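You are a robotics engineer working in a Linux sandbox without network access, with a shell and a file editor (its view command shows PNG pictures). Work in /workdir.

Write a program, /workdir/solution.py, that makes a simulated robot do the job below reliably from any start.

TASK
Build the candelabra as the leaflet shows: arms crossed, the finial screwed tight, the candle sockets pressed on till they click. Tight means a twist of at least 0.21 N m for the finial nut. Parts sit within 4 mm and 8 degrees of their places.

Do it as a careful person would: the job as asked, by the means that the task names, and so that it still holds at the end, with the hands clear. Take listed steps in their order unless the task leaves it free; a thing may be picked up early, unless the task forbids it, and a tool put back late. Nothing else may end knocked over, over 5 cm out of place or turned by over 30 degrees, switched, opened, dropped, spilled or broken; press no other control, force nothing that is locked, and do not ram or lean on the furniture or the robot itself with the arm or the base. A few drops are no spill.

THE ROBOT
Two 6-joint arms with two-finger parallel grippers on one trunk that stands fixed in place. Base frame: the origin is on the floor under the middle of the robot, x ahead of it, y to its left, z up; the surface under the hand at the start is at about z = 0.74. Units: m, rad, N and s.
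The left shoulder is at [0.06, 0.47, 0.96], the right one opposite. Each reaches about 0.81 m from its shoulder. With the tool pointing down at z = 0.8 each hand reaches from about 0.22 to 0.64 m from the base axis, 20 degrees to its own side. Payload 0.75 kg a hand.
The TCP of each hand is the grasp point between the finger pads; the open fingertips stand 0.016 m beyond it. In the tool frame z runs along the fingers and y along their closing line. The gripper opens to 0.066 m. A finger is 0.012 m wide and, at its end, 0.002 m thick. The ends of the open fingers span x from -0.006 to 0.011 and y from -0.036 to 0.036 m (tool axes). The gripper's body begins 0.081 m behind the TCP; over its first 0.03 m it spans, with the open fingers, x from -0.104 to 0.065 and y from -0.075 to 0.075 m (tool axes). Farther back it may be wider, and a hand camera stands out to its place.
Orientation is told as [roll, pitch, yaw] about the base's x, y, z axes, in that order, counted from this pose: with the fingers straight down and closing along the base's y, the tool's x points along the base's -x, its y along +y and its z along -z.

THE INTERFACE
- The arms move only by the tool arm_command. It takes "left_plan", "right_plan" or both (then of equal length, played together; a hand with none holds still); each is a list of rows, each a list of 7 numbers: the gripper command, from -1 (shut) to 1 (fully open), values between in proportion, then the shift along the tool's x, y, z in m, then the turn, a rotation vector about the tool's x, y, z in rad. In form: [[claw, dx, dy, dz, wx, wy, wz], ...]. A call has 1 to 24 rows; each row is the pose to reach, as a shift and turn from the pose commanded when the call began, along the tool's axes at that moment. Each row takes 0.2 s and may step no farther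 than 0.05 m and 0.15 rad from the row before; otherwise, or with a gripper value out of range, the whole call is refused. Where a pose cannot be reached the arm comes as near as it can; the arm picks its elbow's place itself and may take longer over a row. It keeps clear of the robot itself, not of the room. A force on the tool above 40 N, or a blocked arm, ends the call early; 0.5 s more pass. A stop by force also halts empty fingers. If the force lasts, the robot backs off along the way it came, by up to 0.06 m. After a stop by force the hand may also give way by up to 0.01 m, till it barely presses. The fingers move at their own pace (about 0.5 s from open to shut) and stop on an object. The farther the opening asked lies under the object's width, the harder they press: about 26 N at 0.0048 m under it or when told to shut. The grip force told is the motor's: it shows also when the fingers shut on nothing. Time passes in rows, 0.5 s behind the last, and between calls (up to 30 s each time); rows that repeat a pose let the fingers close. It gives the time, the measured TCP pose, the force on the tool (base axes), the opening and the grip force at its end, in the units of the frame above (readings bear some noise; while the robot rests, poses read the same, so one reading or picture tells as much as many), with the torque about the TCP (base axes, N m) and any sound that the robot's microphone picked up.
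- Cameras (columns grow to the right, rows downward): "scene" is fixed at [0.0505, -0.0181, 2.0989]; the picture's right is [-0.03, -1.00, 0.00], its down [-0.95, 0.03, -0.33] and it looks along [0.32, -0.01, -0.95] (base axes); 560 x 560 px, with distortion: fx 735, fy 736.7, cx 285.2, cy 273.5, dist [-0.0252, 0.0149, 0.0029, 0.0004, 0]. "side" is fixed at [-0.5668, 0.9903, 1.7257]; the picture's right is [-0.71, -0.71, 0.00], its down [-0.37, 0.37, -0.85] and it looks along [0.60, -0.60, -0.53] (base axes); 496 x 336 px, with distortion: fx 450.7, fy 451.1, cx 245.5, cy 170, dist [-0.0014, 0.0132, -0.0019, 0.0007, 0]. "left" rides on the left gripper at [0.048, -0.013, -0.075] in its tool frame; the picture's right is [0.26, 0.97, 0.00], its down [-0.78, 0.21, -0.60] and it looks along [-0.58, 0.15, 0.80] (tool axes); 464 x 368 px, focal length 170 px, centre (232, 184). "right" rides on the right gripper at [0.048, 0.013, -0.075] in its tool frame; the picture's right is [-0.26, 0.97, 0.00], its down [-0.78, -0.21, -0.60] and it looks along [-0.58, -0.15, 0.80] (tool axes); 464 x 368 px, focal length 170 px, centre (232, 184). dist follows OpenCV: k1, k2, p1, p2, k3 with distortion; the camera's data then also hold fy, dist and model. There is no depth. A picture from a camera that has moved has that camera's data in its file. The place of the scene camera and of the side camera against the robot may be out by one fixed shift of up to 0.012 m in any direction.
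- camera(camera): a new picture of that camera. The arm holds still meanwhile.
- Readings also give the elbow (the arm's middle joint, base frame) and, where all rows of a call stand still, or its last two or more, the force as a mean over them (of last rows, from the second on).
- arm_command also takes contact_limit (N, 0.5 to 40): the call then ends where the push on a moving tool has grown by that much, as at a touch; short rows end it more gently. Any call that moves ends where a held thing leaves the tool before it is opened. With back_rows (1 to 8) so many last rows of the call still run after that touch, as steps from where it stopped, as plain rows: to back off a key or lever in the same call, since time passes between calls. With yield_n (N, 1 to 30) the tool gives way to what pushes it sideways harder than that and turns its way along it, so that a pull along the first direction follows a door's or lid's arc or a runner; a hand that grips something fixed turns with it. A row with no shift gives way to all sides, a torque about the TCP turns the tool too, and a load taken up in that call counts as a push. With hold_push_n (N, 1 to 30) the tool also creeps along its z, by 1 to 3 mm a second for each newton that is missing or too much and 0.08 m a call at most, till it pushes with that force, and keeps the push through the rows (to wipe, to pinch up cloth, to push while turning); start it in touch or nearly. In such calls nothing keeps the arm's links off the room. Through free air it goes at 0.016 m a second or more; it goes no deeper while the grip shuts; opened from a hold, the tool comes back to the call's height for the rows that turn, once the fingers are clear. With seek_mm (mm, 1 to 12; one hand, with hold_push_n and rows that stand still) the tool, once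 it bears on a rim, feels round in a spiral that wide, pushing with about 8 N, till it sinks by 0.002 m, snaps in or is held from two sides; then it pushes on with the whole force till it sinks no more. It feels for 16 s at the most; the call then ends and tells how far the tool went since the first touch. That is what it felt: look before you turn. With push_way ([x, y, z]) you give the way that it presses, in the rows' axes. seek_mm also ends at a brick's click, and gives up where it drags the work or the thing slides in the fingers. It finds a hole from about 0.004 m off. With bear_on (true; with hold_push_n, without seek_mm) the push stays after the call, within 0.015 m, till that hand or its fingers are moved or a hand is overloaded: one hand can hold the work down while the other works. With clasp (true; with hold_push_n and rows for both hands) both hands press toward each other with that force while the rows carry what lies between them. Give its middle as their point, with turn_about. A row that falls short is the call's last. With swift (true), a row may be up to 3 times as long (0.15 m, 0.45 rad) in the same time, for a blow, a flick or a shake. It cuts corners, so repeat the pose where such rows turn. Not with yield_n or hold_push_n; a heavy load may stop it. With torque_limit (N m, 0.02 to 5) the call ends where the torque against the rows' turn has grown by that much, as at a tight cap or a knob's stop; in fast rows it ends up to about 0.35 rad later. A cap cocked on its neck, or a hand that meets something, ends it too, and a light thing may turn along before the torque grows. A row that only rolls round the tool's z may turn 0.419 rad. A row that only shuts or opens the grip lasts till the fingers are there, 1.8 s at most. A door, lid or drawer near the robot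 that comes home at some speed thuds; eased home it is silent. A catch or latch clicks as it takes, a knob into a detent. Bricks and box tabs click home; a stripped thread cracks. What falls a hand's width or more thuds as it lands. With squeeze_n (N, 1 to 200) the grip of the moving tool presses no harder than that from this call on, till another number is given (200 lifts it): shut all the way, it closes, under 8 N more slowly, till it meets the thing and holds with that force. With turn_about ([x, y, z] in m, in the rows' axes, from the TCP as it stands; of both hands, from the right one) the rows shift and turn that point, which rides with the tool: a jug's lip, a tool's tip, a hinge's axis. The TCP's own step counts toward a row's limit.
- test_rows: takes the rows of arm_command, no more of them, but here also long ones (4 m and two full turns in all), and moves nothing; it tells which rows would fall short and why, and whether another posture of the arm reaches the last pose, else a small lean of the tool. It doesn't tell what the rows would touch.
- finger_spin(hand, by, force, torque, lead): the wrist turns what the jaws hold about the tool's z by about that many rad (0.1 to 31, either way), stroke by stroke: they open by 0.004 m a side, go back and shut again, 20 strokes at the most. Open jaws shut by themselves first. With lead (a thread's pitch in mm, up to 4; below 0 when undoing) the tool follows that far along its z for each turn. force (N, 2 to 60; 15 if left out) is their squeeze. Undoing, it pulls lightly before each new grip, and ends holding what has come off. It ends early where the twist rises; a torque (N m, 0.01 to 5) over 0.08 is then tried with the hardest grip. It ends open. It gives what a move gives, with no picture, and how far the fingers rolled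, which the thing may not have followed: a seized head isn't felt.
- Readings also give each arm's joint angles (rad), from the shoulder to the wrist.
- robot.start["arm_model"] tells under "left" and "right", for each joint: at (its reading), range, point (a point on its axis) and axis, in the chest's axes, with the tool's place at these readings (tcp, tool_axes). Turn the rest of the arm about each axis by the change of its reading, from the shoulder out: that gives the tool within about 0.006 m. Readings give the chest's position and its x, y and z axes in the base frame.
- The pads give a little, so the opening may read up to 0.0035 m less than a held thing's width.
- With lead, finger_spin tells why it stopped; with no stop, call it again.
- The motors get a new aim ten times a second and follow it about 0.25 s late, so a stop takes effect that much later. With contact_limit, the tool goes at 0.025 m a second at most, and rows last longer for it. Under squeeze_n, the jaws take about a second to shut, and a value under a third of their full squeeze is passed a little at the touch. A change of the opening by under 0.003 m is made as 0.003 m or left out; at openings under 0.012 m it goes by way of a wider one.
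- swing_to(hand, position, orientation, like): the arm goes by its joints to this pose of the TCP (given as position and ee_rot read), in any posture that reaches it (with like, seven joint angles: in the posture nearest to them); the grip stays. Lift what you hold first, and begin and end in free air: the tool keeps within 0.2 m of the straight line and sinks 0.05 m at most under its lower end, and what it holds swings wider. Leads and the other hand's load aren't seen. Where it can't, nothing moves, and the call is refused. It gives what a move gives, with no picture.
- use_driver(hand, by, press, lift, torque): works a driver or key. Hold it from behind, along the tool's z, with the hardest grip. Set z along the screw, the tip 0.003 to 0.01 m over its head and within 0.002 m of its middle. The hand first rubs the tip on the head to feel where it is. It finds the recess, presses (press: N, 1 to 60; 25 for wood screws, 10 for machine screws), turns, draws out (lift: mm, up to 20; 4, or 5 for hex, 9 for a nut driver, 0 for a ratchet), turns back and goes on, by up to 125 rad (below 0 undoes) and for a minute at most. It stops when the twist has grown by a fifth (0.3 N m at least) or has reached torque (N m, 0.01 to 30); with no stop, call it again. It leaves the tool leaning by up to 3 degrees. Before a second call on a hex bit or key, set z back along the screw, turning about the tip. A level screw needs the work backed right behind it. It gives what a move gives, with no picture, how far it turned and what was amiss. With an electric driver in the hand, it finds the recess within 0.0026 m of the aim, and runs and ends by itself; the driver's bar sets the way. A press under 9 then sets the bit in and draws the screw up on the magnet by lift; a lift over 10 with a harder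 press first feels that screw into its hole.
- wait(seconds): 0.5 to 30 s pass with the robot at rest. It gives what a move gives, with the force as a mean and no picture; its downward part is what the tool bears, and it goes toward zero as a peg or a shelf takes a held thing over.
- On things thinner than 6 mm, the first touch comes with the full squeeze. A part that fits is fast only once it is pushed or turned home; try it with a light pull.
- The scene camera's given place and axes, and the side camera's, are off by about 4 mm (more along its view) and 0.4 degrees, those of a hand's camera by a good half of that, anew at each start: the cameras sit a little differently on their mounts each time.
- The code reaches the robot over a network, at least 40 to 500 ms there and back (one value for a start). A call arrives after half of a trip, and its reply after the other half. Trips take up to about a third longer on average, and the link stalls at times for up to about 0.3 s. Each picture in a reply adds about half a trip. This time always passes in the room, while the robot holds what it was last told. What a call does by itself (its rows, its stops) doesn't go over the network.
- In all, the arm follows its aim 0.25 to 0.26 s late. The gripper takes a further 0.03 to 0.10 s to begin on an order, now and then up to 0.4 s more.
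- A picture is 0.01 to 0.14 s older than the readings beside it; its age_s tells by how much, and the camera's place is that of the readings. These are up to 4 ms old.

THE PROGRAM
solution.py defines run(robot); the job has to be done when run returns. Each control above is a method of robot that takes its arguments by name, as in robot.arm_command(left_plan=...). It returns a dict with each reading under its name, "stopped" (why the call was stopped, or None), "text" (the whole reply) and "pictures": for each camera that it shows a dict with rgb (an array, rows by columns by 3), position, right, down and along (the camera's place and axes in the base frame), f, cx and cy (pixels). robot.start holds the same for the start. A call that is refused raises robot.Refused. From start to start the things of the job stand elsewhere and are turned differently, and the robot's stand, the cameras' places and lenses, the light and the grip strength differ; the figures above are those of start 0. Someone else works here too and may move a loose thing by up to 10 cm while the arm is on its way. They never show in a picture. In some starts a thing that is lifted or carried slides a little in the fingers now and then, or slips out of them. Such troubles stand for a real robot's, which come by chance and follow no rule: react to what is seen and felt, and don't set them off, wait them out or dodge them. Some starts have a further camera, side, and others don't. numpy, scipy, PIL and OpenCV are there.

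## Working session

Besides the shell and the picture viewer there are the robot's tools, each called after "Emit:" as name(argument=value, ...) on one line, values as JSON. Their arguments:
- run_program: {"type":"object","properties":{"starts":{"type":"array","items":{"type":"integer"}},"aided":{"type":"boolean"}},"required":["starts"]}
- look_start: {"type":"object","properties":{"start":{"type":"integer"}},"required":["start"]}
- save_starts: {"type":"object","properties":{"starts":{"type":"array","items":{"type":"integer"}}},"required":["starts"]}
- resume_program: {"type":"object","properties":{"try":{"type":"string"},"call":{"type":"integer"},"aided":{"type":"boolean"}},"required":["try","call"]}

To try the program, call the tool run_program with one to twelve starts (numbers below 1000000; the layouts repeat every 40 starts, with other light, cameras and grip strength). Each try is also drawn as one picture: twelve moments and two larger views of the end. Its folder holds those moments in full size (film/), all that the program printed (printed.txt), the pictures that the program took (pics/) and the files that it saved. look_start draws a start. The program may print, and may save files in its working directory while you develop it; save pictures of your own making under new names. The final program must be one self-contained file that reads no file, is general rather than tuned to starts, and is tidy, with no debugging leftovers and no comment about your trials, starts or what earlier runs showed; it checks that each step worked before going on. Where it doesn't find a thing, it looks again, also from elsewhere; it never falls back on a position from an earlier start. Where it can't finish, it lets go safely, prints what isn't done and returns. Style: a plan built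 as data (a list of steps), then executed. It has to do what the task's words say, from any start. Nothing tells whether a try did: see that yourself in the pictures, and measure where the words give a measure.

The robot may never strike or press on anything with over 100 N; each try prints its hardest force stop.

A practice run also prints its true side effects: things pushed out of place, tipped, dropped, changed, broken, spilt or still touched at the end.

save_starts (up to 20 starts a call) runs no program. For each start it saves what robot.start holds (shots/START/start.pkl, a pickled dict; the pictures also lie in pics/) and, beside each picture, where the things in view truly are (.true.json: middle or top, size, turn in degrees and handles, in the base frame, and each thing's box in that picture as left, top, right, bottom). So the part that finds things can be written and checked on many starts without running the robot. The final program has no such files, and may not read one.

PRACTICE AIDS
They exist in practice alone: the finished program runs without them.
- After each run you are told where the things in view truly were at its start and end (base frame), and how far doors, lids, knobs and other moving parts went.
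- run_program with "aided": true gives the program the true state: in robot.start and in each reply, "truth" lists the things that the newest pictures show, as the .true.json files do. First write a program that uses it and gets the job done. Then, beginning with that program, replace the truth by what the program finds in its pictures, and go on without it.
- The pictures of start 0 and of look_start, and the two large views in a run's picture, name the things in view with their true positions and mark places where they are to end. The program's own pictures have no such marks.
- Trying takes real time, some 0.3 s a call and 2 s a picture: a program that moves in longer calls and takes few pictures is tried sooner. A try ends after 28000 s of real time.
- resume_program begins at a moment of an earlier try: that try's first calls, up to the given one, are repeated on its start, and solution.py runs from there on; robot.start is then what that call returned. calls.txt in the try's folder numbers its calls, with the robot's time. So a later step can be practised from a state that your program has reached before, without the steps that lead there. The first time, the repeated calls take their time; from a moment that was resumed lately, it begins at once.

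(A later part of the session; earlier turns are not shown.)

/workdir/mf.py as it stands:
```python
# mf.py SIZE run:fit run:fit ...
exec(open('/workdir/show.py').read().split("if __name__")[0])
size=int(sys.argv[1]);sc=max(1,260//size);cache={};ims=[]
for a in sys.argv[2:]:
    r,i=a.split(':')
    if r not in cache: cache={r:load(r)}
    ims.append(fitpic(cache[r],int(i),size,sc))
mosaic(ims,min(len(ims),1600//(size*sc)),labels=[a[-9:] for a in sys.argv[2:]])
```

Emit:
run_program(starts=[10,16,17,18,19,20,21,22,23,24,25,26], aided=true)

```text
start 10: the program ran to its end; ended at 1112 s after 626 calls; force stops 0; side effects: none; picture: runs/054_start10/film.png
truly, at the start (base frame, m): candelabra foot middle [0.447, 0.018, 0.824], turned -157.0 degrees; faceted bead middle [0.39, 0.268, 0.754], turned 48.0 degrees; gem spacer middle [0.224, 0.207, 0.746], turned 138.0 degrees; faceted bead middle [0.288, 0.063, 0.754], turned 179.0 degrees; candelabra arm middle [0.339, 0.153, 0.763], turned -1.0 degrees; faceted bead middle [0.223, 0.064, 0.754], turned -62.0 degrees; candelabra arm middle [0.521, 0.239, 0.763], turned -83.0 degrees; drip ring middle [0.213, -0.076, 0.747], turned 113.0 degrees; taper candle middle [0.446, -0.171, 0.8], turned -89.0 degrees; drip ring middle [0.267, -0.245, 0.747], turned -139.0 degrees; taper candle middle [0.447, -0.223, 0.8], turned -89.0 degrees; drip ring middle [0.368, -0.412, 0.747], turned -105.0 degrees; taper candle middle [0.448, -0.275, 0.8], turned -89.0 degrees; drip ring middle [0.358, -0.247, 0.747], turned -159.0 degrees; taper candle middle [0.449, -0.327, 0.8], turned -89.0 degrees; finial nut middle [0.316, 0.379, 0.755], turned 154.0 degrees
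truly, at the end (base frame, m): candelabra foot middle [0.346, 0.035, 0.824], turned -167.0 degrees; faceted bead middle [0.345, 0.035, 0.788], turned 65.0 degrees; gem spacer middle [0.346, 0.035, 0.808], turned -92.0 degrees; faceted bead middle [0.346, 0.036, 0.829], turned 58.0 degrees; candelabra arm middle [0.369, 0.166, 0.754], turned -4.0 degrees; faceted bead middle [0.346, 0.036, 0.871], turned -70.0 degrees; candelabra arm middle [0.346, 0.035, 0.866], turned 13.0 degrees; drip ring middle [0.464, -0.426, 0.747], turned 53.0 degrees; taper candle middle [0.446, -0.171, 0.8], turned -89.0 degrees; drip ring middle [0.267, -0.245, 0.747], turned -139.0 degrees; taper candle middle [0.447, -0.223, 0.8], turned -89.0 degrees; drip ring middle [0.368, -0.412, 0.747], turned -105.0 degrees; taper candle middle [0.448, -0.275, 0.8], turned -89.0 degrees; drip ring middle [0.358, -0.247, 0.747], turned -159.0 degrees; taper candle middle [0.449, -0.327, 0.8], turned -89.0 degrees; finial nut middle [0.316, 0.379, 0.755], turned 154.0 degrees
[200 318s] Could not thread the first arm: the arm is not where it was.
[276 434s]   ! arm_command ['stopped in row 4 (left hand): the held thing left the tool; the commanded pose is now the measured one']
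[276 434s] Could not thread the second arm across the first: stopped in row 4 (left hand): the held thing left the tool; the commanded pose is now the
[379 637s] Could not thread the second arm across the first: no arm is to be seen.
[403 687s] Could not thread the second arm across the first: there is no way to move the arm.
[427 738s] Could not thread the second arm across the first: there is no way to move the arm.
[451 788s] Could not thread the second arm across the first: there is no way to move the arm.
[538 947s] Could not thread the second arm across the first: no arm is to be seen.
[538 947s] == step 7 thread the second arm across the first real 475
end real 540

start 16: the program ran to its end; ended at 1357 s after 790 calls; force stops 0; side effects: none; picture: runs/054_start16/film.png
truly, at the start (base frame, m): candelabra foot middle [0.553, -0.009, 0.824], turned 177.0 degrees; faceted bead middle [0.351, 0.338, 0.754], turned -88.0 degrees; gem spacer middle [0.536, 0.122, 0.746], turned 22.0 degrees; faceted bead middle [0.437, 0.396, 0.754], turned 110.0 degrees; candelabra arm middle [0.375, 0.148, 0.763], turned 8.0 degrees; faceted bead middle [0.545, 0.267, 0.754], turned 154.0 degrees; candelabra arm middle [0.379, 0.235, 0.763], turned 4.0 degrees; drip ring middle [0.413, -0.398, 0.747], turned 69.0 degrees; taper candle middle [0.606, -0.135, 0.8], turned -82.0 degrees; drip ring middle [0.396, -0.103, 0.747], turned -14.0 degrees; taper candle middle [0.613, -0.187, 0.8], turned -82.0 degrees; drip ring middle [0.535, -0.412, 0.747], turned -102.0 degrees; taper candle middle [0.621, -0.238, 0.8], turned -82.0 degrees; drip ring middle [0.464, -0.197, 0.747], turned -106.0 degrees; taper candle middle [0.628, -0.29, 0.8],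 turned -82.0 degrees; finial nut middle [0.595, 0.198, 0.755], turned -84.0 degrees
truly, at the end (base frame, m): candelabra foot middle [0.328, 0.028, 0.824], turned 156.0 degrees; faceted bead middle [0.329, 0.028, 0.871], turned 10.0 degrees; gem spacer middle [0.328, 0.029, 0.808], turned 0.0 degrees; faceted bead middle [0.329, 0.029, 0.829], turned 139.0 degrees; candelabra arm middle [0.329, 0.028, 0.866], turned -24.0 degrees; faceted bead middle [0.328, 0.028, 0.788], turned -160.0 degrees; candelabra arm middle [0.329, 0.028, 0.908], turned -114.0 degrees; drip ring middle [0.289, -0.059, 0.924], turned 119.0 degrees; taper candle middle [0.289, -0.058, 0.991], turned -44.0 degrees; drip ring middle [0.368, 0.115, 0.924], turned 166.0 degrees; taper candle middle [0.242, 0.066, 0.949], turned -63.0 degrees; drip ring middle [0.415, -0.011, 0.882], turned -142.0 degrees; taper candle middle [0.415, -0.011, 0.949], turned -93.0 degrees; drip ring middle [0.242, 0.066, 0.882], turned -38.0 degrees; taper candle middle [0.368, 0.114, 0.991], turned -89.0 degrees; finial nut middle [0.328, 0.028, 0.921], turned 36.0 degrees
[65 133s]   ! arm_command ["right hand out of reach, approached as far as the arm can: row 19 (row 19: the arm would meet the robot's body; short by 0
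[65 133s] Could not bring the foot within reach of both hands: the right arm fell short of its goal.
[415 725s] The finial is tightened to 0.39 N m.
[790 1357s] The candelabra is built.
[787 1348s] == step 26 take the hands away real 714
end real 716

start 17: the program ran to its end; ended at 1199 s after 770 calls; force stops 0; side effects: none; picture: runs/054_start17/film.png
truly, at the start (base frame, m): candelabra foot middle [0.461, 0.034, 0.824], turned 101.0 degrees; faceted bead middle [0.459, 0.373, 0.754], turned 117.0 degrees; gem spacer middle [0.321, 0.096, 0.746], turned 78.0 degrees; faceted bead middle [0.476, 0.16, 0.754], turned 17.0 degrees; candelabra arm middle [0.318, 0.157, 0.763], turned 0.0 degrees; faceted bead middle [0.252, 0.349, 0.754], turned -122.0 degrees; candelabra arm middle [0.339, 0.219, 0.763], turned 0.0 degrees; drip ring middle [0.391, -0.334, 0.747], turned 22.0 degrees; taper candle middle [0.522, -0.172, 0.8], turned -102.0 degrees; drip ring middle [0.461, -0.094, 0.747], turned -84.0 degrees; taper candle middle [0.511, -0.223, 0.8], turned -102.0 degrees; drip ring middle [0.216, -0.101, 0.747], turned 165.0 degrees; taper candle middle [0.5, -0.274, 0.8], turned -102.0 degrees; drip ring middle [0.309, -0.202, 0.747], turned 31.0 degrees; taper candle middle [0.49, -0.324, 0.8], turned -102.0 degrees; finial nut middle [0.334, 0.351, 0.755], turned 152.0 degrees
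truly, at the end (base frame, m): candelabra foot middle [0.333, 0.035, 0.824], turned 101.0 degrees; faceted bead middle [0.333, 0.035, 0.788], turned -133.0 degrees; gem spacer middle [0.333, 0.034, 0.808], turned 8.0 degrees; faceted bead middle [0.332, 0.034, 0.829], turned 67.0 degrees; candelabra arm middle [0.332, 0.035, 0.866], turned 101.0 degrees; faceted bead middle [0.332, 0.036, 0.871], turned -42.0 degrees; candelabra arm middle [0.332, 0.035, 0.908], turned 13.0 degrees; drip ring middle [0.24, 0.013, 0.924], turned 122.0 degrees; taper candle middle [0.425, 0.056, 0.991], turned 8.0 degrees; drip ring middle [0.351, -0.058, 0.882], turned 175.0 degrees; taper candle middle [0.24, 0.013, 0.991], turned 47.0 degrees; drip ring middle [0.425, 0.056, 0.924], turned 9.0 degrees; taper candle middle [0.35, -0.059, 0.949], turned -162.0 degrees; drip ring middle [0.315, 0.128, 0.882], turned 131.0 degrees; taper candle middle [0.314, 0.127, 0.949], turned -174.0 degrees; finial nut middle [0.333, 0.035, 0.921], turned 47.0 degrees
[409 619s] The finial is tightened to 0.41 N m.
[770 1199s] The candelabra is built.
[767 1189s] == step 26 take the hands away real 672
end real 675

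start 18: the program ran to its end; ended at 1169 s after 762 calls; force stops 0; side effects: none; picture: runs/054_start18/film.png
truly, at the start (base frame, m): candelabra foot middle [0.376, 0.004, 0.824], turned -93.0 degrees; faceted bead middle [0.502, 0.071, 0.754], turned 15.0 degrees; gem spacer middle [0.364, 0.388, 0.746], turned 148.0 degrees; faceted bead middle [0.211, 0.26, 0.754], turned -63.0 degrees; candelabra arm middle [0.418, 0.158, 0.763], turned -169.0 degrees; faceted bead middle [0.452, 0.378, 0.754], turned -31.0 degrees; candelabra arm middle [0.375, 0.279, 0.763], turned 17.0 degrees; drip ring middle [0.501, -0.083, 0.747], turned -95.0 degrees; taper candle middle [0.47, -0.172, 0.8], turned -87.0 degrees; drip ring middle [0.262, -0.314, 0.747], turned 175.0 degrees; taper candle middle [0.473, -0.224, 0.8], turned -87.0 degrees; drip ring middle [0.228, -0.068, 0.747], turned 85.0 degrees; taper candle middle [0.476, -0.276, 0.8], turned -87.0 degrees; drip ring middle [0.416, -0.45, 0.747], turned 95.0 degrees; taper candle middle [0.479, -0.328, 0.8], turned -87.0 degrees; finial nut middle [0.3, 0.369, 0.755], turned -125.0 degrees
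truly, at the end (base frame, m): candelabra foot middle [0.331, 0.028, 0.824], turned -103.0 degrees; faceted bead middle [0.33, 0.028, 0.871], turned -6.0 degrees; gem spacer middle [0.331, 0.028, 0.808], turned -113.0 degrees; faceted bead middle [0.331, 0.029, 0.829], turned 65.0 degrees; candelabra arm middle [0.331, 0.028, 0.866], turned 78.0 degrees; faceted bead middle [0.331, 0.028, 0.788], turned 126.0 degrees; candelabra arm middle [0.331, 0.028, 0.908], turned -18.0 degrees; drip ring middle [0.31, -0.065, 0.882], turned -85.0 degrees; taper candle middle [0.421, -0.001, 0.991], turned 33.0 degrees; drip ring middle [0.421, -0.001, 0.924], turned 35.0 degrees; taper candle middle [0.24, 0.056, 0.991], turned 83.0 degrees; drip ring middle [0.24, 0.056, 0.924], turned -25.0 degrees; taper candle middle [0.31, -0.065, 0.949], turned -86.0 degrees; drip ring middle [0.351, 0.12, 0.882], turned -105.0 degrees; taper candle middle [0.352, 0.121, 0.949], turned -167.0 degrees; finial nut middle [0.331, 0.028, 0.921], turned 34.0 degrees
[405 613s] The finial is tightened to 0.39 N m.
[469 709s] Could not put on drip ring 3: the fingers did not close on the ring.
[762 1169s] The candelabra is built.
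[759 1160s] == step 26 take the hands away real 650
end real 652

start 19: the program ran to its end; ended at 1653 s after 879 calls; force stops 0; side effects: none; picture: runs/054_start19/film.png
truly, at the start (base frame, m): candelabra foot middle [0.307, 0.002, 0.824], turned 63.0 degrees; faceted bead middle [0.382, 0.363, 0.754], turned -17.0 degrees; gem spacer middle [0.406, 0.42, 0.746], turned -169.0 degrees; faceted bead middle [0.312, 0.38, 0.754], turned 40.0 degrees; candelabra arm middle [0.577, 0.08, 0.763], turned -93.0 degrees; faceted bead middle [0.225, 0.266, 0.754], turned 104.0 degrees; candelabra arm middle [0.302, 0.188, 0.763], turned 174.0 degrees; drip ring middle [0.46, 0.019, 0.747], turned 95.0 degrees; taper candle middle [0.451, -0.09, 0.8], turned -91.0 degrees; drip ring middle [0.223, -0.307, 0.747], turned 90.0 degrees; taper candle middle [0.45, -0.142, 0.8], turned -91.0 degrees; drip ring middle [0.313, -0.257, 0.747], turned 48.0 degrees; taper candle middle [0.449, -0.194, 0.8], turned -91.0 degrees; drip ring middle [0.268, -0.166, 0.747], turned -23.0 degrees; taper candle middle [0.448, -0.246, 0.8], turned -91.0 degrees; finial nut middle [0.324, 0.267, 0.755], turned 4.0 degrees
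truly, at the end (base frame, m): candelabra foot middle [0.295, 0.009, 0.824], turned 53.0 degrees; faceted bead middle [0.295, 0.01, 0.788], turned 47.0 degrees; gem spacer middle [0.295, 0.009, 0.808], turned -114.0 degrees; faceted bead middle [0.295, 0.009, 0.829], turned -134.0 degrees; candelabra arm middle [0.295, 0.009, 0.908], turned -129.0 degrees; faceted bead middle [0.296, 0.01, 0.871], turned -132.0 degrees; candelabra arm middle [0.296, 0.009, 0.866], turned -38.0 degrees; drip ring middle [0.356, 0.082, 0.924], turned -125.0 degrees; taper candle middle [0.235, -0.064, 0.991], turned -161.0 degrees; drip ring middle [0.236, -0.063, 0.924], turned -40.0 degrees; taper candle middle [0.37, -0.05, 0.949], turned 29.0 degrees; drip ring middle [0.221, 0.069, 0.882], turned -104.0 degrees; taper candle middle [0.221, 0.068, 0.949], turned -91.0 degrees; drip ring middle [0.371, -0.05, 0.882], turned 86.0 degrees; taper candle middle [0.355, 0.082, 0.991], turned -171.0 degrees; finial nut middle [0.295, 0.009, 0.921], turned 61.0 degrees
[218 401s] Could not start the finial on its thread: the finial is not where it was.
[307 598s] Could not start the finial on its thread: the finial does not catch the thread.
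[374 745s] Could not start the finial on its thread: the finial does not catch the thread.
[536 1034s] The finial is tightened to 0.40 N m.
[879 1653s] The candelabra is built.
[876 1643s] == step 26 take the hands away real 835
end real 837

start 20: the program ran to its end; ended at 1266 s after 768 calls; force stops 0; side effects: none; picture: runs/054_start20/film.png
truly, at the start (base frame, m): candelabra foot middle [0.429, 0.133, 0.824], turned -85.0 degrees; faceted bead middle [0.312, 0.472, 0.754], turned -60.0 degrees; gem spacer middle [0.387, 0.479, 0.746], turned -8.0 degrees; faceted bead middle [0.285, 0.092, 0.754], turned -114.0 degrees; candelabra arm middle [0.442, 0.246, 0.763], turned 176.0 degrees; faceted bead middle [0.497, 0.37, 0.754], turned 32.0 degrees; candelabra arm middle [0.376, 0.302, 0.763], turned 0.0 degrees; drip ring middle [0.263, -0.117, 0.747], turned -152.0 degrees; taper candle middle [0.562, -0.05, 0.8], turned -120.0 degrees; drip ring middle [0.35, -0.243, 0.747], turned 102.0 degrees; taper candle middle [0.536, -0.096, 0.8], turned -120.0 degrees; drip ring middle [0.368, -0.034, 0.747], turned 116.0 degrees; taper candle middle [0.51, -0.141, 0.8], turned -120.0 degrees; drip ring middle [0.557, 0.047, 0.747], turned 172.0 degrees; taper candle middle [0.484, -0.186, 0.8], turned -120.0 degrees; finial nut middle [0.41, 0.403, 0.755], turned -120.0 degrees
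truly, at the end (base frame, m): candelabra foot middle [0.358, 0.032, 0.824], turned -83.0 degrees; faceted bead middle [0.358, 0.032, 0.871], turned 128.0 degrees; gem spacer middle [0.359, 0.031, 0.808], turned 175.0 degrees; faceted bead middle [0.358, 0.031, 0.829], turned 6.0 degrees; candelabra arm middle [0.358, 0.032, 0.866], turned -174.0 degrees; faceted bead middle [0.358, 0.032, 0.788], turned 103.0 degrees; candelabra arm middle [0.358, 0.031, 0.908], turned -81.0 degrees; drip ring middle [0.263, 0.022, 0.882], turned 79.0 degrees; taper candle middle [0.374, -0.063, 0.991], turned -110.0 degrees; drip ring middle [0.453, 0.042, 0.882], turned -97.0 degrees; taper candle middle [0.264, 0.021, 0.949], turned -90.0 degrees; drip ring middle [0.343, 0.125, 0.924], turned 85.0 degrees; taper candle middle [0.453, 0.041, 0.949], turned -169.0 degrees; drip ring middle [0.373, -0.062, 0.924], turned -127.0 degrees; taper candle middle [0.343, 0.125, 0.991], turned -179.0 degrees; finial nut middle [0.358, 0.032, 0.921], turned 173.0 degrees
[430 704s] The finial is tightened to 0.41 N m.
[768 1266s] The candelabra is built.
[765 1256s] == step 26 take the hands away real 688
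end real 690

start 21: the program ran to its end; ended at 1406 s after 826 calls; force stops 0; side effects: none; picture: runs/054_start21/film.png
truly, at the start (base frame, m): candelabra foot middle [0.308, 0.147, 0.824], turned -179.0 degrees; faceted bead middle [0.422, 0.498, 0.754], turned -45.0 degrees; gem spacer middle [0.299, 0.496, 0.746], turned -126.0 degrees; faceted bead middle [0.514, 0.322, 0.754], turned 9.0 degrees; candelabra arm middle [0.316, 0.403, 0.763], turned 173.0 degrees; faceted bead middle [0.235, 0.47, 0.754], turned 163.0 degrees; candelabra arm middle [0.321, 0.31, 0.763], turned -7.0 degrees; drip ring middle [0.221, -0.028, 0.747], turned 15.0 degrees; taper candle middle [0.4, -0.006, 0.8], turned -68.0 degrees; drip ring middle [0.296, -0.116, 0.747], turned -8.0 degrees; taper candle middle [0.42, -0.054, 0.8], turned -68.0 degrees; drip ring middle [0.304, -0.015, 0.747], turned 173.0 degrees; taper candle middle [0.44, -0.102, 0.8], turned -68.0 degrees; drip ring middle [0.445, 0.114, 0.747], turned 175.0 degrees; taper candle middle [0.459, -0.15, 0.8], turned -68.0 degrees; finial nut middle [0.525, 0.405, 0.755], turned 33.0 degrees
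truly, at the end (base frame, m): candelabra foot middle [0.292, 0.046, 0.824], turned -176.0 degrees; faceted bead middle [0.293, 0.046, 0.788], turned 4.0 degrees; gem spacer middle [0.292, 0.047, 0.808], turned -67.0 degrees; faceted bead middle [0.292, 0.046, 0.829], turned 97.0 degrees; candelabra arm middle [0.292, 0.046, 0.908], turned -178.0 degrees; faceted bead middle [0.292, 0.047, 0.871], turned -150.0 degrees; candelabra arm middle [0.292, 0.046, 0.866], turned 93.0 degrees; drip ring middle [0.387, 0.05, 0.924], turned -86.0 degrees; taper candle middle [0.297, -0.049, 0.949], turned -98.0 degrees; drip ring middle [0.297, -0.049, 0.882], turned -87.0 degrees; taper candle middle [0.197, 0.042, 0.991], turned -138.0 degrees; drip ring middle [0.197, 0.043, 0.924], turned 164.0 degrees; taper candle middle [0.387, 0.051, 0.991], turned -137.0 degrees; drip ring middle [0.287, 0.141, 0.882], turned -165.0 degrees; taper candle middle [0.287, 0.141, 0.949], turned -126.0 degrees; finial nut middle [0.292, 0.046, 0.921], turned -134.0 degrees
[245 419s] Could not start the finial on its thread: the finial is not where it was.
[466 787s] The finial is tightened to 0.41 N m.
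[826 1406s] The candelabra is built.
[823 1398s] == step 26 take the hands away real 725
end real 727

start 22: the program ran to its end; ended at 241 s after 120 calls; force stops 0; side effects: none; picture: runs/054_start22/film.png
truly, at the start (base frame, m): candelabra foot middle [0.341, 0.062, 0.824], turned -95.0 degrees; faceted bead middle [0.471, 0.373, 0.754], turned 15.0 degrees; gem spacer middle [0.41, 0.363, 0.746], turned 67.0 degrees; faceted bead middle [0.508, 0.163, 0.754], turned -162.0 degrees; candelabra arm middle [0.315, 0.206, 0.763], turned 4.0 degrees; faceted bead middle [0.552, 0.364, 0.754], turned 87.0 degrees; candelabra arm middle [0.341, 0.289, 0.763], turned 12.0 degrees; drip ring middle [0.229, -0.112, 0.747], turned 87.0 degrees; taper candle middle [0.504, -0.133, 0.8], turned -93.0 degrees; drip ring middle [0.352, -0.404, 0.747], turned -151.0 degrees; taper candle middle [0.501, -0.184, 0.8], turned -93.0 degrees; drip ring middle [0.473, 0.002, 0.747], turned -30.0 degrees; taper candle middle [0.498, -0.236, 0.8], turned -93.0 degrees; drip ring middle [0.303, -0.193, 0.747], turned -36.0 degrees; taper candle middle [0.495, -0.288, 0.8], turned -93.0 degrees; finial nut middle [0.226, 0.125, 0.755], turned 93.0 degrees
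truly, at the end (base frame, m): candelabra foot middle [0.341, 0.062, 0.824], turned -95.0 degrees; faceted bead middle [0.471, 0.373, 0.754], turned 15.0 degrees; gem spacer middle [0.41, 0.363, 0.746], turned 67.0 degrees; faceted bead middle [0.508, 0.163, 0.754], turned -162.0 degrees; candelabra arm middle [0.315, 0.206, 0.763], turned 4.0 degrees; faceted bead middle [0.552, 0.364, 0.754], turned 87.0 degrees; candelabra arm middle [0.341, 0.289, 0.763], turned 12.0 degrees; drip ring middle [0.229, -0.112, 0.747], turned 87.0 degrees; taper candle middle [0.504, -0.133, 0.8], turned -93.0 degrees; drip ring middle [0.352, -0.404, 0.747], turned -151.0 degrees; taper candle middle [0.501, -0.184, 0.8], turned -93.0 degrees; drip ring middle [0.473, 0.002, 0.747], turned -30.0 degrees; taper candle middle [0.498, -0.236, 0.8], turned -93.0 degrees; drip ring middle [0.303, -0.193, 0.747], turned -36.0 degrees; taper candle middle [0.495, -0.288, 0.8], turned -93.0 degrees; finial nut middle [0.226, 0.125, 0.755], turned 93.0 degrees
[73 142s] Could not bring the foot within reach of both hands: the socket is not where it was.
[108 218s] Could not bring the foot within reach of both hands: there is no way to move the finial.
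[116 232s] Could not bring the foot within reach of both hands: there is no way to move the finial.
[117 232s] Could not bring the foot within reach of both hands: there is no way to move the finial.
[118 232s] Could not bring the foot within reach of both hands: there is no way to move the finial.
[119 232s] Could not bring the foot within reach of both hands: there is no way to move the finial.
[119 232s] == step 1 bring the foot within reach of both hands real 195
end real 198

start 23: the program ran to its end; ended at 170 s after 84 calls; force stops 0; side effects: none; picture: runs/054_start23/film.png
truly, at the start (base frame, m): candelabra foot middle [0.397, 0.083, 0.824], turned -166.0 degrees; faceted bead middle [0.539, 0.134, 0.754], turned 51.0 degrees; gem spacer middle [0.419, 0.429, 0.746], turned 9.0 degrees; faceted bead middle [0.548, 0.258, 0.754], turned 148.0 degrees; candelabra arm middle [0.353, 0.209, 0.763], turned 3.0 degrees; faceted bead middle [0.297, 0.443, 0.754], turned -60.0 degrees; candelabra arm middle [0.312, 0.291, 0.763], turned 13.0 degrees; drip ring middle [0.282, -0.22, 0.747], turned 179.0 degrees; taper candle middle [0.458, -0.122, 0.8], turned -90.0 degrees; drip ring middle [0.226, -0.031, 0.747], turned -159.0 degrees; taper candle middle [0.458, -0.174, 0.8], turned -90.0 degrees; drip ring middle [0.54, 0.059, 0.747], turned 111.0 degrees; taper candle middle [0.458, -0.226, 0.8], turned -90.0 degrees; drip ring middle [0.561, -0.237, 0.747], turned 79.0 degrees; taper candle middle [0.458, -0.278, 0.8], turned -90.0 degrees; finial nut middle [0.59, 0.355, 0.755], turned -159.0 degrees
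truly, at the end (base frame, m): candelabra foot middle [0.397, 0.083, 0.824], turned -166.0 degrees; faceted bead middle [0.539, 0.134, 0.754], turned 51.0 degrees; gem spacer middle [0.419, 0.429, 0.746], turned 9.0 degrees; faceted bead middle [0.548, 0.258, 0.754], turned 148.0 degrees; candelabra arm middle [0.353, 0.209, 0.763], turned 3.0 degrees; faceted bead middle [0.297, 0.443, 0.754], turned -60.0 degrees; candelabra arm middle [0.312, 0.291, 0.763], turned 13.0 degrees; drip ring middle [0.282, -0.22, 0.747], turned 179.0 degrees; taper candle middle [0.458, -0.122, 0.8], turned -90.0 degrees; drip ring middle [0.239, -0.128, 0.747], turned -150.0 degrees; taper candle middle [0.458, -0.174, 0.8], turned -90.0 degrees; drip ring middle [0.54, 0.059, 0.747], turned 111.0 degrees; taper candle middle [0.458, -0.226, 0.8], turned -90.0 degrees; drip ring middle [0.561, -0.237, 0.747], turned 79.0 degrees; taper candle middle [0.458, -0.278, 0.8], turned -90.0 degrees; finial nut middle [0.59, 0.355, 0.755], turned -159.0 degrees
[71 125s] Could not bring the foot within reach of both hands: there is no way to move the socket.
[79 144s] Could not bring the foot within reach of both hands: there is no way to move the socket.
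[80 144s] Could not bring the foot within reach of both hands: there is no way to move the socket.
[81 144s] Could not bring the foot within reach of both hands: there is no way to move the socket.
[82 144s] Could not bring the foot within reach of both hands: there is no way to move the socket.
[83 144s] Could not bring the foot within reach of both hands: there is no way to move the socket.
[83 144s] == step 1 bring the foot within reach of both hands real 181
end real 188

start 24: the program ran to its end; ended at 1446 s after 791 calls; force stops 0; side effects: none; picture: runs/054_start24/film.png
truly, at the start (base frame, m): candelabra foot middle [0.527, 0.061, 0.824], turned 174.0 degrees; faceted bead middle [0.649, 0.239, 0.754], turned -121.0 degrees; gem spacer middle [0.345, 0.266, 0.746], turned -13.0 degrees; faceted bead middle [0.335, 0.148, 0.754], turned -24.0 degrees; candelabra arm middle [0.633, 0.362, 0.763], turned 169.0 degrees; faceted bead middle [0.3, 0.437, 0.754], turned 117.0 degrees; candelabra arm middle [0.496, 0.269, 0.763], turned 3.0 degrees; drip ring middle [0.379, -0.128, 0.747], turned 82.0 degrees; taper candle middle [0.561, -0.144, 0.8], turned -86.0 degrees; drip ring middle [0.466, -0.183, 0.747], turned -10.0 degrees; taper candle middle [0.565, -0.195, 0.8], turned -86.0 degrees; drip ring middle [0.469, -0.084, 0.747], turned -12.0 degrees; taper candle middle [0.569, -0.247, 0.8], turned -86.0 degrees; drip ring middle [0.447, -0.265, 0.747], turned 101.0 degrees; taper candle middle [0.572, -0.299, 0.8], turned -86.0 degrees; finial nut middle [0.463, 0.352, 0.755], turned 60.0 degrees
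truly, at the end (base frame, m): candelabra foot middle [0.317, 0.032, 0.824], turned 165.0 degrees; faceted bead middle [0.316, 0.032, 0.871], turned -174.0 degrees; gem spacer middle [0.316, 0.032, 0.808], turned 83.0 degrees; faceted bead middle [0.317, 0.031, 0.829], turned 26.0 degrees; candelabra arm middle [0.317, 0.032, 0.908], turned 163.0 degrees; faceted bead middle [0.317, 0.032, 0.788], turned -95.0 degrees; candelabra arm middle [0.317, 0.032, 0.866], turned -106.0 degrees; drip ring middle [0.29, -0.059, 0.882], turned -129.0 degrees; taper candle middle [0.29, -0.06, 0.949], turned -46.0 degrees; drip ring middle [0.226, 0.059, 0.924], turned -31.0 degrees; taper candle middle [0.225, 0.058, 0.991], turned -56.0 degrees; drip ring middle [0.407, 0.004, 0.924], turned -32.0 degrees; taper candle middle [0.407, 0.005, 0.991], turned -76.0 degrees; drip ring middle [0.343, 0.122, 0.882], turned -109.0 degrees; taper candle middle [0.343, 0.123, 0.949], turned -127.0 degrees; finial nut middle [0.317, 0.032, 0.921], turned -145.0 degrees
[378 685s] The finial is tightened to 0.39 N m.
[406 738s] Could not put on drip ring 1: the right arm cannot go straight there.
[791 1446s] The candelabra is built.
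[788 1437s] == step 26 take the hands away real 748
end real 750

start 25: the program ran to its end; ended at 1393 s after 872 calls; force stops 0; side effects: none; picture: runs/054_start25/film.png
truly, at the start (base frame, m): candelabra foot middle [0.469, 0.105, 0.824], turned 104.0 degrees; faceted bead middle [0.596, 0.409, 0.754], turned 146.0 degrees; gem spacer middle [0.408, 0.513, 0.746], turned 86.0 degrees; faceted bead middle [0.433, 0.42, 0.754], turned 78.0 degrees; candelabra arm middle [0.496, 0.261, 0.763], turned -3.0 degrees; faceted bead middle [0.275, 0.39, 0.754], turned -126.0 degrees; candelabra arm middle [0.444, 0.338, 0.763], turned -12.0 degrees; drip ring middle [0.265, 0.02, 0.747], turned -80.0 degrees; taper candle middle [0.508, -0.072, 0.8], turned -90.0 degrees; drip ring middle [0.608, -0.014, 0.747], turned -58.0 degrees; taper candle middle [0.508, -0.124, 0.8], turned -90.0 degrees; drip ring middle [0.286, 0.278, 0.747], turned 109.0 degrees; taper candle middle [0.508, -0.176, 0.8], turned -90.0 degrees; drip ring middle [0.391, -0.121, 0.747], turned -14.0 degrees; taper candle middle [0.508, -0.228, 0.8], turned -90.0 degrees; finial nut middle [0.345, 0.453, 0.755], turned 92.0 degrees
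truly, at the end (base frame, m): candelabra foot middle [0.31, 0.032, 0.824], turned 71.0 degrees; faceted bead middle [0.31, 0.032, 0.788], turned -143.0 degrees; gem spacer middle [0.309, 0.031, 0.808], turned -154.0 degrees; faceted bead middle [0.31, 0.032, 0.829], turned 147.0 degrees; candelabra arm middle [0.31, 0.032, 0.866], turned -19.0 degrees; faceted bead middle [0.31, 0.032, 0.871], turned -47.0 degrees; candelabra arm middle [0.31, 0.032, 0.908], turned -109.0 degrees; drip ring middle [0.34, 0.122, 0.924], turned -119.0 degrees; taper candle middle [0.279, -0.058, 0.991], turned -70.0 degrees; drip ring middle [0.279, -0.058, 0.924], turned -8.0 degrees; taper candle middle [0.22, 0.062, 0.949], turned -71.0 degrees; drip ring middle [0.399, 0.002, 0.882], turned -122.0 degrees; taper candle middle [0.399, 0.002, 0.949], turned -91.0 degrees; drip ring middle [0.219, 0.062, 0.882], turned -33.0 degrees; taper candle middle [0.34, 0.122, 0.991], turned -150.0 degrees; finial nut middle [0.31, 0.032, 0.921], turned -162.0 degrees
[55 103s] Could not bring the foot within reach of both hands: the socket is not where it was.
[335 538s] Could not start the finial on its thread: the finial does not catch the thread.
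[519 819s] The finial is tightened to 0.38 N m.
[872 1393s] The candelabra is built.
[869 1384s] == step 26 take the hands away real 755
end real 757

start 26: the program ran to its end; ended at 1249 s after 815 calls; force stops 0; side effects: none; picture: runs/054_start26/film.png
truly, at the start (base frame, m): candelabra foot middle [0.535, -0.023, 0.824], turned 131.0 degrees; faceted bead middle [0.612, 0.164, 0.754], turned -57.0 degrees; gem spacer middle [0.338, 0.344, 0.746], turned 176.0 degrees; faceted bead middle [0.466, 0.301, 0.754], turned 74.0 degrees; candelabra arm middle [0.456, 0.133, 0.763], turned -3.0 degrees; faceted bead middle [0.561, 0.364, 0.754], turned -52.0 degrees; candelabra arm middle [0.538, 0.24, 0.763], turned 4.0 degrees; drip ring middle [0.385, 0.028, 0.747], turned 70.0 degrees; taper candle middle [0.591, -0.209, 0.8], turned -89.0 degrees; drip ring middle [0.486, -0.309, 0.747], turned -87.0 degrees; taper candle middle [0.592, -0.261, 0.8], turned -89.0 degrees; drip ring middle [0.388, -0.301, 0.747], turned 144.0 degrees; taper candle middle [0.593, -0.313, 0.8], turned -89.0 degrees; drip ring middle [0.503, -0.196, 0.747], turned 21.0 degrees; taper candle middle [0.594, -0.365, 0.8], turned -89.0 degrees; finial nut middle [0.365, 0.231, 0.755], turned -169.0 degrees
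truly, at the end (base frame, m): candelabra foot middle [0.374, 0.014, 0.824], turned 88.0 degrees; faceted bead middle [0.374, 0.014, 0.871], turned -48.0 degrees; gem spacer middle [0.375, 0.013, 0.808], turned -76.0 degrees; faceted bead middle [0.375, 0.014, 0.829], turned -177.0 degrees; candelabra arm middle [0.374, 0.014, 0.908], turned -93.0 degrees; faceted bead middle [0.375, 0.014, 0.788], turned -100.0 degrees; candelabra arm middle [0.374, 0.014, 0.866], turned -2.0 degrees; drip ring middle [0.379, 0.109, 0.924], turned -150.0 degrees; taper candle middle [0.379, 0.108, 0.991], turned 100.0 degrees; drip ring middle [0.279, 0.018, 0.882], turned 3.0 degrees; taper candle middle [0.369, -0.081, 0.991], turned -58.0 degrees; drip ring middle [0.469, 0.01, 0.882], turned -46.0 degrees; taper candle middle [0.279, 0.018, 0.949], turned -88.0 degrees; drip ring middle [0.369, -0.082, 0.924], turned -101.0 degrees; taper candle middle [0.469, 0.01, 0.949], turned 151.0 degrees; finial nut middle [0.374, 0.014, 0.921], turned 32.0 degrees
[414 641s] The finial is tightened to 0.39 N m.
[815 1249s] The candelabra is built.
[812 1241s] == step 26 take the hands away real 684
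end real 686
```

```bash
cd /workdir; for s in 22 23 25 16 18 24; do echo "--- $s"; grep -m1 -B6 -A1 "Could not" runs/054_start$s/printed_full.txt | grep -v "scan \[" | cut -c1-260; done
```

```text
--- 22
[60 113s]   held [ 0.2  0.1 30.4] w 0.0264 gf 21.2
[62 114s]    fit 6 gauge socket sup 0.82 d [ 0.2 -0.   0.2] [-0.  -0.1  0. ]
[67 120s]    fit 7 confirm socket sup 0.90 d [-0.5 -0.1  0. ] [0. 0. 0.]
[67 120s]   pick socket [0.2053 0.0485] left cost 0.79 lean 0.45 -> [0.465 0.235 0.74 ]
[73 142s]    fit 8 confirm socket sup 0.26 d [ 3.6 -0.6  0. ] [0. 0. 0.]
[73 142s]    fit 9 identify socket 1 views sup 0.39 [0.203  0.0415 0.7534] tilt 90 yaw -46
[73 142s] Could not bring the foot within reach of both hands: the socket is not where it was.
[81 157s]    fit 10 find_foot foot sup 0.61 d [ 0. -0.  0.] [0. 0. 0.]
--- 23
[51 88s]   pick ring [ 0.2252 -0.0281] right cost 0.91 lean 0.15 -> [ 0.24  -0.125  0.74 ]
[54 106s]    fit 4 confirm ring sup 0.92 d [ 0.2 -0.7  0. ] [0. 0. 0.]
[62 114s]    fit 5 gauge ring sup 0.99 d [-1.1 -0.1 -0.1] [ 0.  -0.1  0. ]
[62 114s]   held [ 1.4  0.1 18.3] w 0.0502 gf 32.7
[64 117s]    fit 6 gauge ring sup 1.00 d [ 0.1 -0.1  0.1] [ 0.  -0.1  0. ]
[71 125s]    fit 7 confirm ring sup 0.96 d [-0.1 -0.3  0. ] [0. 0. 0.]
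[71 125s] Could not bring the foot within reach of both hands: there is no way to move the socket.
[79 144s]    fit 8 find_foot foot sup 0.65 d [-0.6  0.6  0. ] [0. 0. 0.]
--- 25
[52 86s]    fit 3 find_candles candle sup 0.82 d [-0.7  0.7  0. ] [0. 0. 0.]
[52 86s] == step 1 bring the foot within reach of both hands real 118
[52 86s]   pick socket [0.3353 0.0717] left cost 0.44 lean 0.00 -> [0.36 0.19 0.74]
[55 103s]    fit 4 confirm socket sup 0.37 d [ 3.3 -0.2  0. ] [0. 0. 0.]
[55 103s]    fit 5 identify socket 1 views sup 0.47 [0.3324 0.0771 0.7534] tilt 90 yaw 118
[55 103s] Could not bring the foot within reach of both hands: the socket is not where it was.
[63 117s]    fit 6 find_foot foot sup 0.79 d [-0.1  0.1  0. ] [0. 0. 0.]
--- 16
[51 93s]    fit 1 find_candles candle sup 0.79 d [-0.7  1.1  0. ] [0. 0. 0.]
[51 93s]    fit 2 find_candles candle sup 0.80 d [-0.9  1.1  0. ] [0. 0. 0.]
[51 93s]    fit 3 find_candles candle sup 0.77 d [-1.2  0.8  0. ] [0. 0. 0.]
[51 93s] == step 1 bring the foot within reach of both hands real 100
[65 133s]   ! arm_command ["right hand out of reach, approached as far as the arm can: row 19 (row 19: the arm would meet the robot's body; short by 0.006 m and 0.0 rad)"]
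[65 133s] Could not bring the foot within reach of both hands: the right arm fell short of its goal.
[73 149s]    fit 6 find_foot foot sup 0.00 d [0. 0. 0.] [0. 0. 0.]
--- 18
[456 692s]    sink from [ 0.4193 -0.0005  0.943 ] to [ 0.4207 -0.0006  0.9267] want 0.9281 F [-2.2, -2.9, 0.1]
[460 696s]    fit 141 locate pin sup 0.87 d [ 0.2 -0.1  0. ] [0. 0. 0.]
[460 696s]    fit 142 check ring sup 0.93 d [ 0.4  0.1 -0.8] [0. 0. 0.]
[460 696s] == step 12 put on drip ring 3 real 429
[460 696s]   pick ring [ 0.2545 -0.1542] right cost 0.08 lean 0.15 -> [0.2385 0.0554 0.9234]
[463 703s]    fit 143 confirm ring sup 0.96 d [-0. -0.  0.] [0. 0. 0.]
[469 709s] Could not put on drip ring 3: the fingers did not close on the ring.
[477 724s]    fit 144 find_foot foot sup 0.77 d [0.4 1.5 0. ] [0. 0. 0.]
--- 24
[388 706s]    fit 117 confirm ring sup 1.00 d [0.  0.3 0. ] [0. 0. 0.]
[394 713s]    fit 118 gauge ring sup 0.86 d [-0.6  0.4 -0.2] [ 0.1 -0.  -0. ]
[394 713s]   held [ 5.2 -0.7 19.1] w 0.0512 gf 32.0
[397 721s]    fit 119 gauge ring sup 0.80 d [ 0.1 -0.1 -0.1] [ 0.1 -0.1 -0. ]
[397 721s]    fit 123 locate pin sup 0.78 d [-0.   0.1  0. ] [0. 0. 0.]
[404 736s]    sink from [0.3441 0.1236 0.8902] to [0.3433 0.1224 0.8808] want 0.8842 F [-2.1, -6.7, 0.6]
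[406 738s] Could not put on drip ring 1: the right arm cannot go straight there.
[413 753s]    fit 124 find_foot foot sup 0.73 d [-0.3 -1.1  0. ] [0. 0. 0.]
```

```bash
cd /workdir && sed -n '/step 8/,/step 9/p' runs/054_start19/printed_full.txt | grep -v "scan \[\|gone\|find_" | cut -c1-150 | head -90
```

```text
[203 373s] == step 8 start the finial on its thread real 220
[203 373s]   pick finial [0.3442 0.2701] left cost 3.04 lean 0.00 -> [0.3259 0.254  0.7543]
[205 381s]    fit 66 confirm finial sup 0.72 d [-0.3  1.3  0. ] [ 0.  -0.   1.7]
[205 381s]    fit 67 identify finial 1 views sup 0.72 [0.3221 0.2687 0.7543] tilt 90 yaw -173
[211 389s]    fit 68 gauge finial sup 0.70 d [ 0.6 -0.2 -1.6] [-0.1  0.7 -0. ]
[211 389s]   held [-24.9  -0.3   8.1] w 0.0272 gf 32.7
[213 395s]    fit 69 gauge finial sup 0.82 d [1.  0.3 0.7] [-0.  0. -0.]
[218 401s]    fit 70 confirm finial sup 0.43 d [0.4 0.5 0. ] [ -0.   -0.  -11.2]
[218 401s]    fit 71 identify finial 1 views sup 0.78 [0.3468 0.2599 0.7543] tilt 90 yaw 33
[218 401s] Could not start the finial on its thread: the finial is not where it was.
[233 435s]    fit 86 identify finial 3 views sup 0.71 [0.3471 0.2603 0.7543] tilt 90 yaw 31
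[233 435s] == step 8 start the finial on its thread real 251
[233 435s]   pick finial [0.3282 0.249 ] left cost 1.00 lean 0.84 -> [0.33 0.25 0.74]
[236 445s]    fit 87 confirm finial sup 0.91 d [-1.2 -0.4  0. ] [-0.  -0.  -0.4]
[245 456s]    fit 88 gauge finial sup 1.00 d [-0.5 -0.4  0.2] [ 0.1 -0.2  0. ]
[245 456s]   held [-15.5  -0.   25.8] w 0.0264 gf 33.5
[247 461s]    fit 89 gauge finial sup 1.00 d [-0.   0.1 -0.3] [-0.1 -0.1 -0. ]
[253 468s]    fit 90 confirm finial sup 0.91 d [-0.3  0.5  0. ] [0. 0. 0.]
[253 468s]   pick finial [0.3328 0.2497] left cost 0.00 lean 0.00 -> [0.2979 0.009  0.9085]
[256 476s]    fit 91 confirm finial sup 0.72 d [-2.1 -2.5  0. ] [0. 0. 0.]
[256 476s]    fit 92 identify finial 1 views sup 0.69 [0.3307 0.2472 0.762 ] tilt 0 yaw 0
[264 487s]    fit 93 gauge finial sup 0.66 d [ 1.  -0.4 -0.7] [-0.   0.1 -0. ]
[264 487s]    fit 94 gauge finial sup 0.85 d [-3.8 -0.  -4.6] [-0.   6.5 -0. ]
[264 487s]   held [-2.1  0.  36.2] w 0.027 gf 33.2
[267 496s]    fit 95 gauge finial sup 0.85 d [-1.2 -2.8  0.3] [-1.   0.4 -0. ]
[272 507s]    sink from [0.2986 0.0101 0.9161] to [0.298  0.0109 0.9055] want 0.9058 F [-1.6, 1.6, 1.6]
[278 524s]    fit 99 gauge finial sup 0.73 d [1.4 0.8 0.5] [-0.3  0.1  0. ]
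[284 537s]    sink from [0.2983 0.0102 0.9158] to [0.2976 0.0104 0.9064] want 0.9058 F [0.1, -0.3, -0.2]
[290 555s]    fit 103 gauge finial sup 0.82 d [-0.3 -0.1  0.7] [-0.5  0.2  0. ]
[294 563s]    sink from [0.298  0.0101 0.9164] to [0.2972 0.0105 0.9068] want 0.9062 F [0.3, -0.8, 3.6]
[300 581s]    fit 107 gauge finial sup 0.80 d [ 0.4 -0.8  0.6] [-0.1  0.   0. ]
[304 589s]    sink from [0.2982 0.0101 0.9167] to [0.2976 0.0113 0.9072] want 0.9062 F [-1.0, 1.8, 4.3]
[307 598s] Could not start the finial on its thread: the finial does not catch the thread.
[312 607s]    fit 111 gauge finial sup 0.79 d [0.3 0.6 0.6] [ 0.6  0.2 -0. ]
[317 613s]    fit 112 confirm finial sup 0.80 d [0.8 0.5 0. ] [0. 0. 0.]
[321 622s] == step 8 start the finial on its thread real 347
[321 622s]   pick finial [0.4357 0.1907] left cost 0.00 lean 0.00 -> [0.2981 0.0108 0.9107]
[324 629s]    fit 128 confirm finial sup 0.74 d [-2.4  4.3  0. ] [0. 0. 0.]
[324 629s]    fit 129 identify finial 1 views sup 0.74 [0.4333 0.1949 0.762 ] tilt 0 yaw 0
[332 640s]    fit 130 gauge finial sup 0.61 d [ 0.4 -1.8 -0.3] [-0.1 -0.   0. ]
[332 640s]    fit 131 gauge finial sup 0.76 d [-1.1  2.8 -3.2] [ 6.8  2.5 -0. ]
[332 640s]   held [-2.7  0.2 32.2] w 0.0266 gf 33.0
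[334 644s]    fit 132 gauge finial sup 0.92 d [-1.1 -3.3 -0.1] [-1.1  0.4 -0. ]
[339 654s]    sink from [0.2977 0.0099 0.9159] to [0.2968 0.0105 0.9065] want 0.9062 F [-2.0, 2.1, 2.3]
[345 672s]    fit 136 gauge finial sup 0.82 d [ 0.7 -0.6 -0.6] [-1.2  0.5  0. ]
[348 677s]    sink from [0.2982 0.01   0.9177] to [0.2978 0.0103 0.9059] want 0.9062 F [-1.0, 2.5, 2.7]
[354 695s]    fit 140 gauge finial sup 0.83 d [ 0.6  0.1 -0.5] [-0.  0.  0.]
[359 706s]    sink from [0.2987 0.01   0.9168] to [0.2983 0.0101 0.9068] want 0.9061 F [-0.4, 1.1, 1.2]
[365 724s]    fit 144 gauge finial sup 0.78 d [ 0.2 -0.1 -0.3] [-0.  0.  0.]
[371 736s]    sink from [0.298  0.0105 0.9153] to [0.297  0.0118 0.9057] want 0.9064 F [-1.5, 2.2, -0.3]
[374 745s] Could not start the finial on its thread: the finial does not catch the thread.
[379 754s]    fit 148 gauge finial sup 0.62 d [-0.2  0.3 -0. ] [-0. -0.  0.]
[379 754s]    fit 149 gauge finial sup 0.59 d [-0.   0.2  0.6] [-1.5 -0.6  0. ]
[385 762s]    fit 150 confirm finial sup 0.94 d [1.5 1.9 0. ] [0. 0. 0.]
[388 769s] == step 8 start the finial on its thread real 426
[388 769s]   pick finial [0.3916 0.2377] left cost 0.00 lean 0.00 -> [0.2979 0.0105 0.9109]
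[390 775s]    fit 166 confirm finial sup 0.65 d [-2.1  4.2  0. ] [0. 0. 0.]
[390 775s]    fit 167 identify finial 1 views sup 0.69 [0.3823 0.2378 0.7543] tilt 90 yaw -164
[398 785s]    fit 168 gauge finial sup 0.76 d [ 0.6 -2.7 -1.2] [0. 0. 0.]
[398 785s]   held [ 2.9  0.3 29.2] w 0.0264 gf 33.3
[400 789s]    fit 169 gauge finial sup 0.92 d [ 0.4 -0.3 -0.2] [ 0.3 -0.1  0. ]
[411 813s]    sink from [0.299  0.0096 0.9148] to [0.2985 0.0092 0.9096] want 0.9065 F [-2.2, 2.7, 2.6]
[415 819s]    sink from [0.2988 0.0121 0.9165] to [0.2984 0.012  0.9074] want 0.9065 F [-0.5, 1.8, 0.0]
[419 830s] == step 9 screw the finial tight real 458
```

```bash
cd /workdir && python mf.py 90 054_start19:91 054_start19:93 054_start19:94 054_start19:95 054_start19:103 054_start19:128 054_start19:130 054_start19:131 054_start19:132 054_start19:166 054_start19:168 054_start19:169 054_start22:8 054_start25:4 054_start19:70 054_start18:143; python show.py 054_start18 calls 462 471 | cut -c1-170; python show.py 054_start24 calls 402 408 | cut -c1-170;  python show.py 054_start16 calls 52 67 | cut -c1-170
```

```text
462 r follow [ 0.2546 -0.1518  0.8105] hd -159.5 lag [ 2 -1  3 -1 -2 -4] F [0.6, 1.2, 0.6] M [-0.07, 0.07, -0.02] w 0.0619 0.0
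464 r follow [ 0.2561 -0.1526  0.7723] hd -159.9 lag [ 2  1  0  2  2 -5] F [0.2, 0.3, 1.4] M [-0.05, 0.03, 0.04] w 0.0619 0.1
465 r settle [ 0.2561 -0.153   0.7714] hd -159.9 lag [-3  1  0  4  2 -5] F [-0.5, 1.3, 1.5] M [-0.06, 0.05, -0.02] w 0.0619 0.1
466 r follow [ 0.2547 -0.1531  0.7604] hd -160.0 lag [-1  2 -1 -1 10  4] F [0.7, 0.6, 2.2] M [-0.07, 0.07, 0.04] w 0.0619 0.1
467 r settle [ 0.2569 -0.1521  0.7588] hd -160.0 lag [ 2  3  0 -1  1 -2] F [-0.3, -0.2, 1.2] M [-0.05, 0.07, 0.0] w 0.0619 0.1
468 r settle [ 0.2563 -0.154   0.7586] hd -160.0 lag [ 2  3  1  3 -4  3] F [0.2, 0.1, 3.5] M [0.21, -0.01, -0.1] w 0.0619 0.4
469 r grip [ 0.2562 -0.1545  0.7586] hd -159.9 lag [ 2  4  0  2 -1  1] F [-1.3, -0.9, 0.0] M [0.08, -0.04, -0.03] w 0.0 24.7
471 r grip [ 0.2567 -0.1575  0.7588] hd -160.0 lag [-2  3  1 -4  8  5] F [-0.2, -3.4, 9.1] M [0.04, 0.02, -0.03] w 0.0105 0.0
402 r poise [0.3401 0.1211 0.9116] hd 40.0 lag [ 0 18  6  1  4  0] F [-1.0, -2.0, -0.8] M [-0.06, 0.04, -0.04] w 0.0512 32.4
403 r poise [0.3407 0.1219 0.9098] hd 40.1 lag [ 0 20  9  1  1 -1] F [-0.3, -2.5, -0.9] M [0.04, -0.04, 0.04] w 0.0512 31.7
404 r sink [0.3401 0.121  0.9004] hd 40.1 lag [ 0 10  7  2  4 -1] F [-2.1, -6.7, 0.6] M [0.08, -0.05, 0.05] w 0.0512 31.7
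405 r follow [0.3402 0.1209 0.8927] hd 40.4 lag [-1  4  7  7 -3 -9] F [0.6, 1.5, 4.0] M [-0.05, 0.05, 0.0] w 0.0512 32.2
406 r grip [0.3405 0.12   0.8893] hd 40.0 lag [-1 10  6  4  0 -1] F [-0.1, 1.3, 1.6] M [-0.06, 0.1, -0.01] w 0.062 0.1
408 r grip [0.3406 0.1197 0.8887] hd 40.0 lag [-1 13  2  2  4 -2] F [-1.5, -4.7, 0.4] M [0.07, 0.02, 0.03] w 0.066 0.1
53 r follow [ 0.4235 -0.0199  0.9258] hd 4.1 lag [ 0  3 25  1 -2  9] F [-2.5, -3.9, -0.4] M [-0.09, 0.04, -0.04] w 0.0501 0.0
55 r follow [ 0.5115 -0.016   0.8407] hd 3.8 lag [ 0  8 17  0  2  7] F [-2.5, -4.4, 1.0] M [-0.09, -0.05, -0.06] w 0.0501 0.1
56 r grip [ 0.512  -0.0153  0.8411] hd 4.0 lag [ 0 10 14 -1  1  5] F [-3.0, -3.4, 0.6] M [-0.04, 0.03, -0.09] w 0.0339 0.4
57 r follow [ 0.5519 -0.0127  0.799 ] hd 4.0 lag [ 2  6 22 -4 -5  9] F [-3.7, -4.5, 0.9] M [0.06, -0.05, 0.05] w 0.0339 0.0
58 r settle [ 0.5519 -0.0128  0.7994] hd 4.1 lag [ 2 31 22 -1 -3  3] F [-0.3, 0.1, -1.4] M [0.03, -0.06, 0.04] w 0.0339 0.0
59 r grip [ 0.5515 -0.0118  0.7997] hd 4.0 lag [ 3 32 19  2 -2  5] F [2.9, 3.5, 0.4] M [-0.28, -0.1, -0.18] w 0.0087 33.0
60 r grip [ 0.5523 -0.0119  0.8014] hd 4.1 lag [ 2 32 13  9  2 -7] F [-0.1, 0.1, -1.9] M [0.09, -0.04, 0.0] w 0.0336 0.1
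61 r follow [ 0.5514 -0.0156  0.7918] hd 29.6 lag [ 3 45 -6  5 12  0] F [3.2, 5.4, -2.1] M [-0.1, 0.0, -0.03] w 0.0336 0.0
62 r settle [ 0.5522 -0.0139  0.8024] hd 30.2 lag [ 1 39  5  5  0  1] F [3.6, 4.2, -1.9] M [-0.04, 0.07, -0.03] w 0.0336 0.1
63 r grip [ 0.552  -0.0136  0.8028] hd 30.4 lag [ 2 38  5  2  0  2] F [6.0, 7.0, -0.1] M [-0.05, -0.15, -0.12] w 0.0108 32.8
64 r follow [ 0.4679 -0.0159  0.8031] hd 13.8 lag [-79  32  -5  -3   4  -1] F [10.9, 1.2, 0.7] M [0.21, -0.15, 0.07] w 0.0078 33.0
65 r drag [0.3152 0.0415 0.8035] hd 9.5 lag [ 0 16 10  0  0  0] F [7.1, -1.4, 0.4] M [0.11, 0.08, 0.17] w 0.0078 33.5
67 r grip [0.2861 0.0545 0.8043] hd 12.2 lag [58 18  5  2 12  2] F [-1.0, -3.0, 0.3] M [-0.01, -0.04, -0.04] w 0.0189 0.1
```

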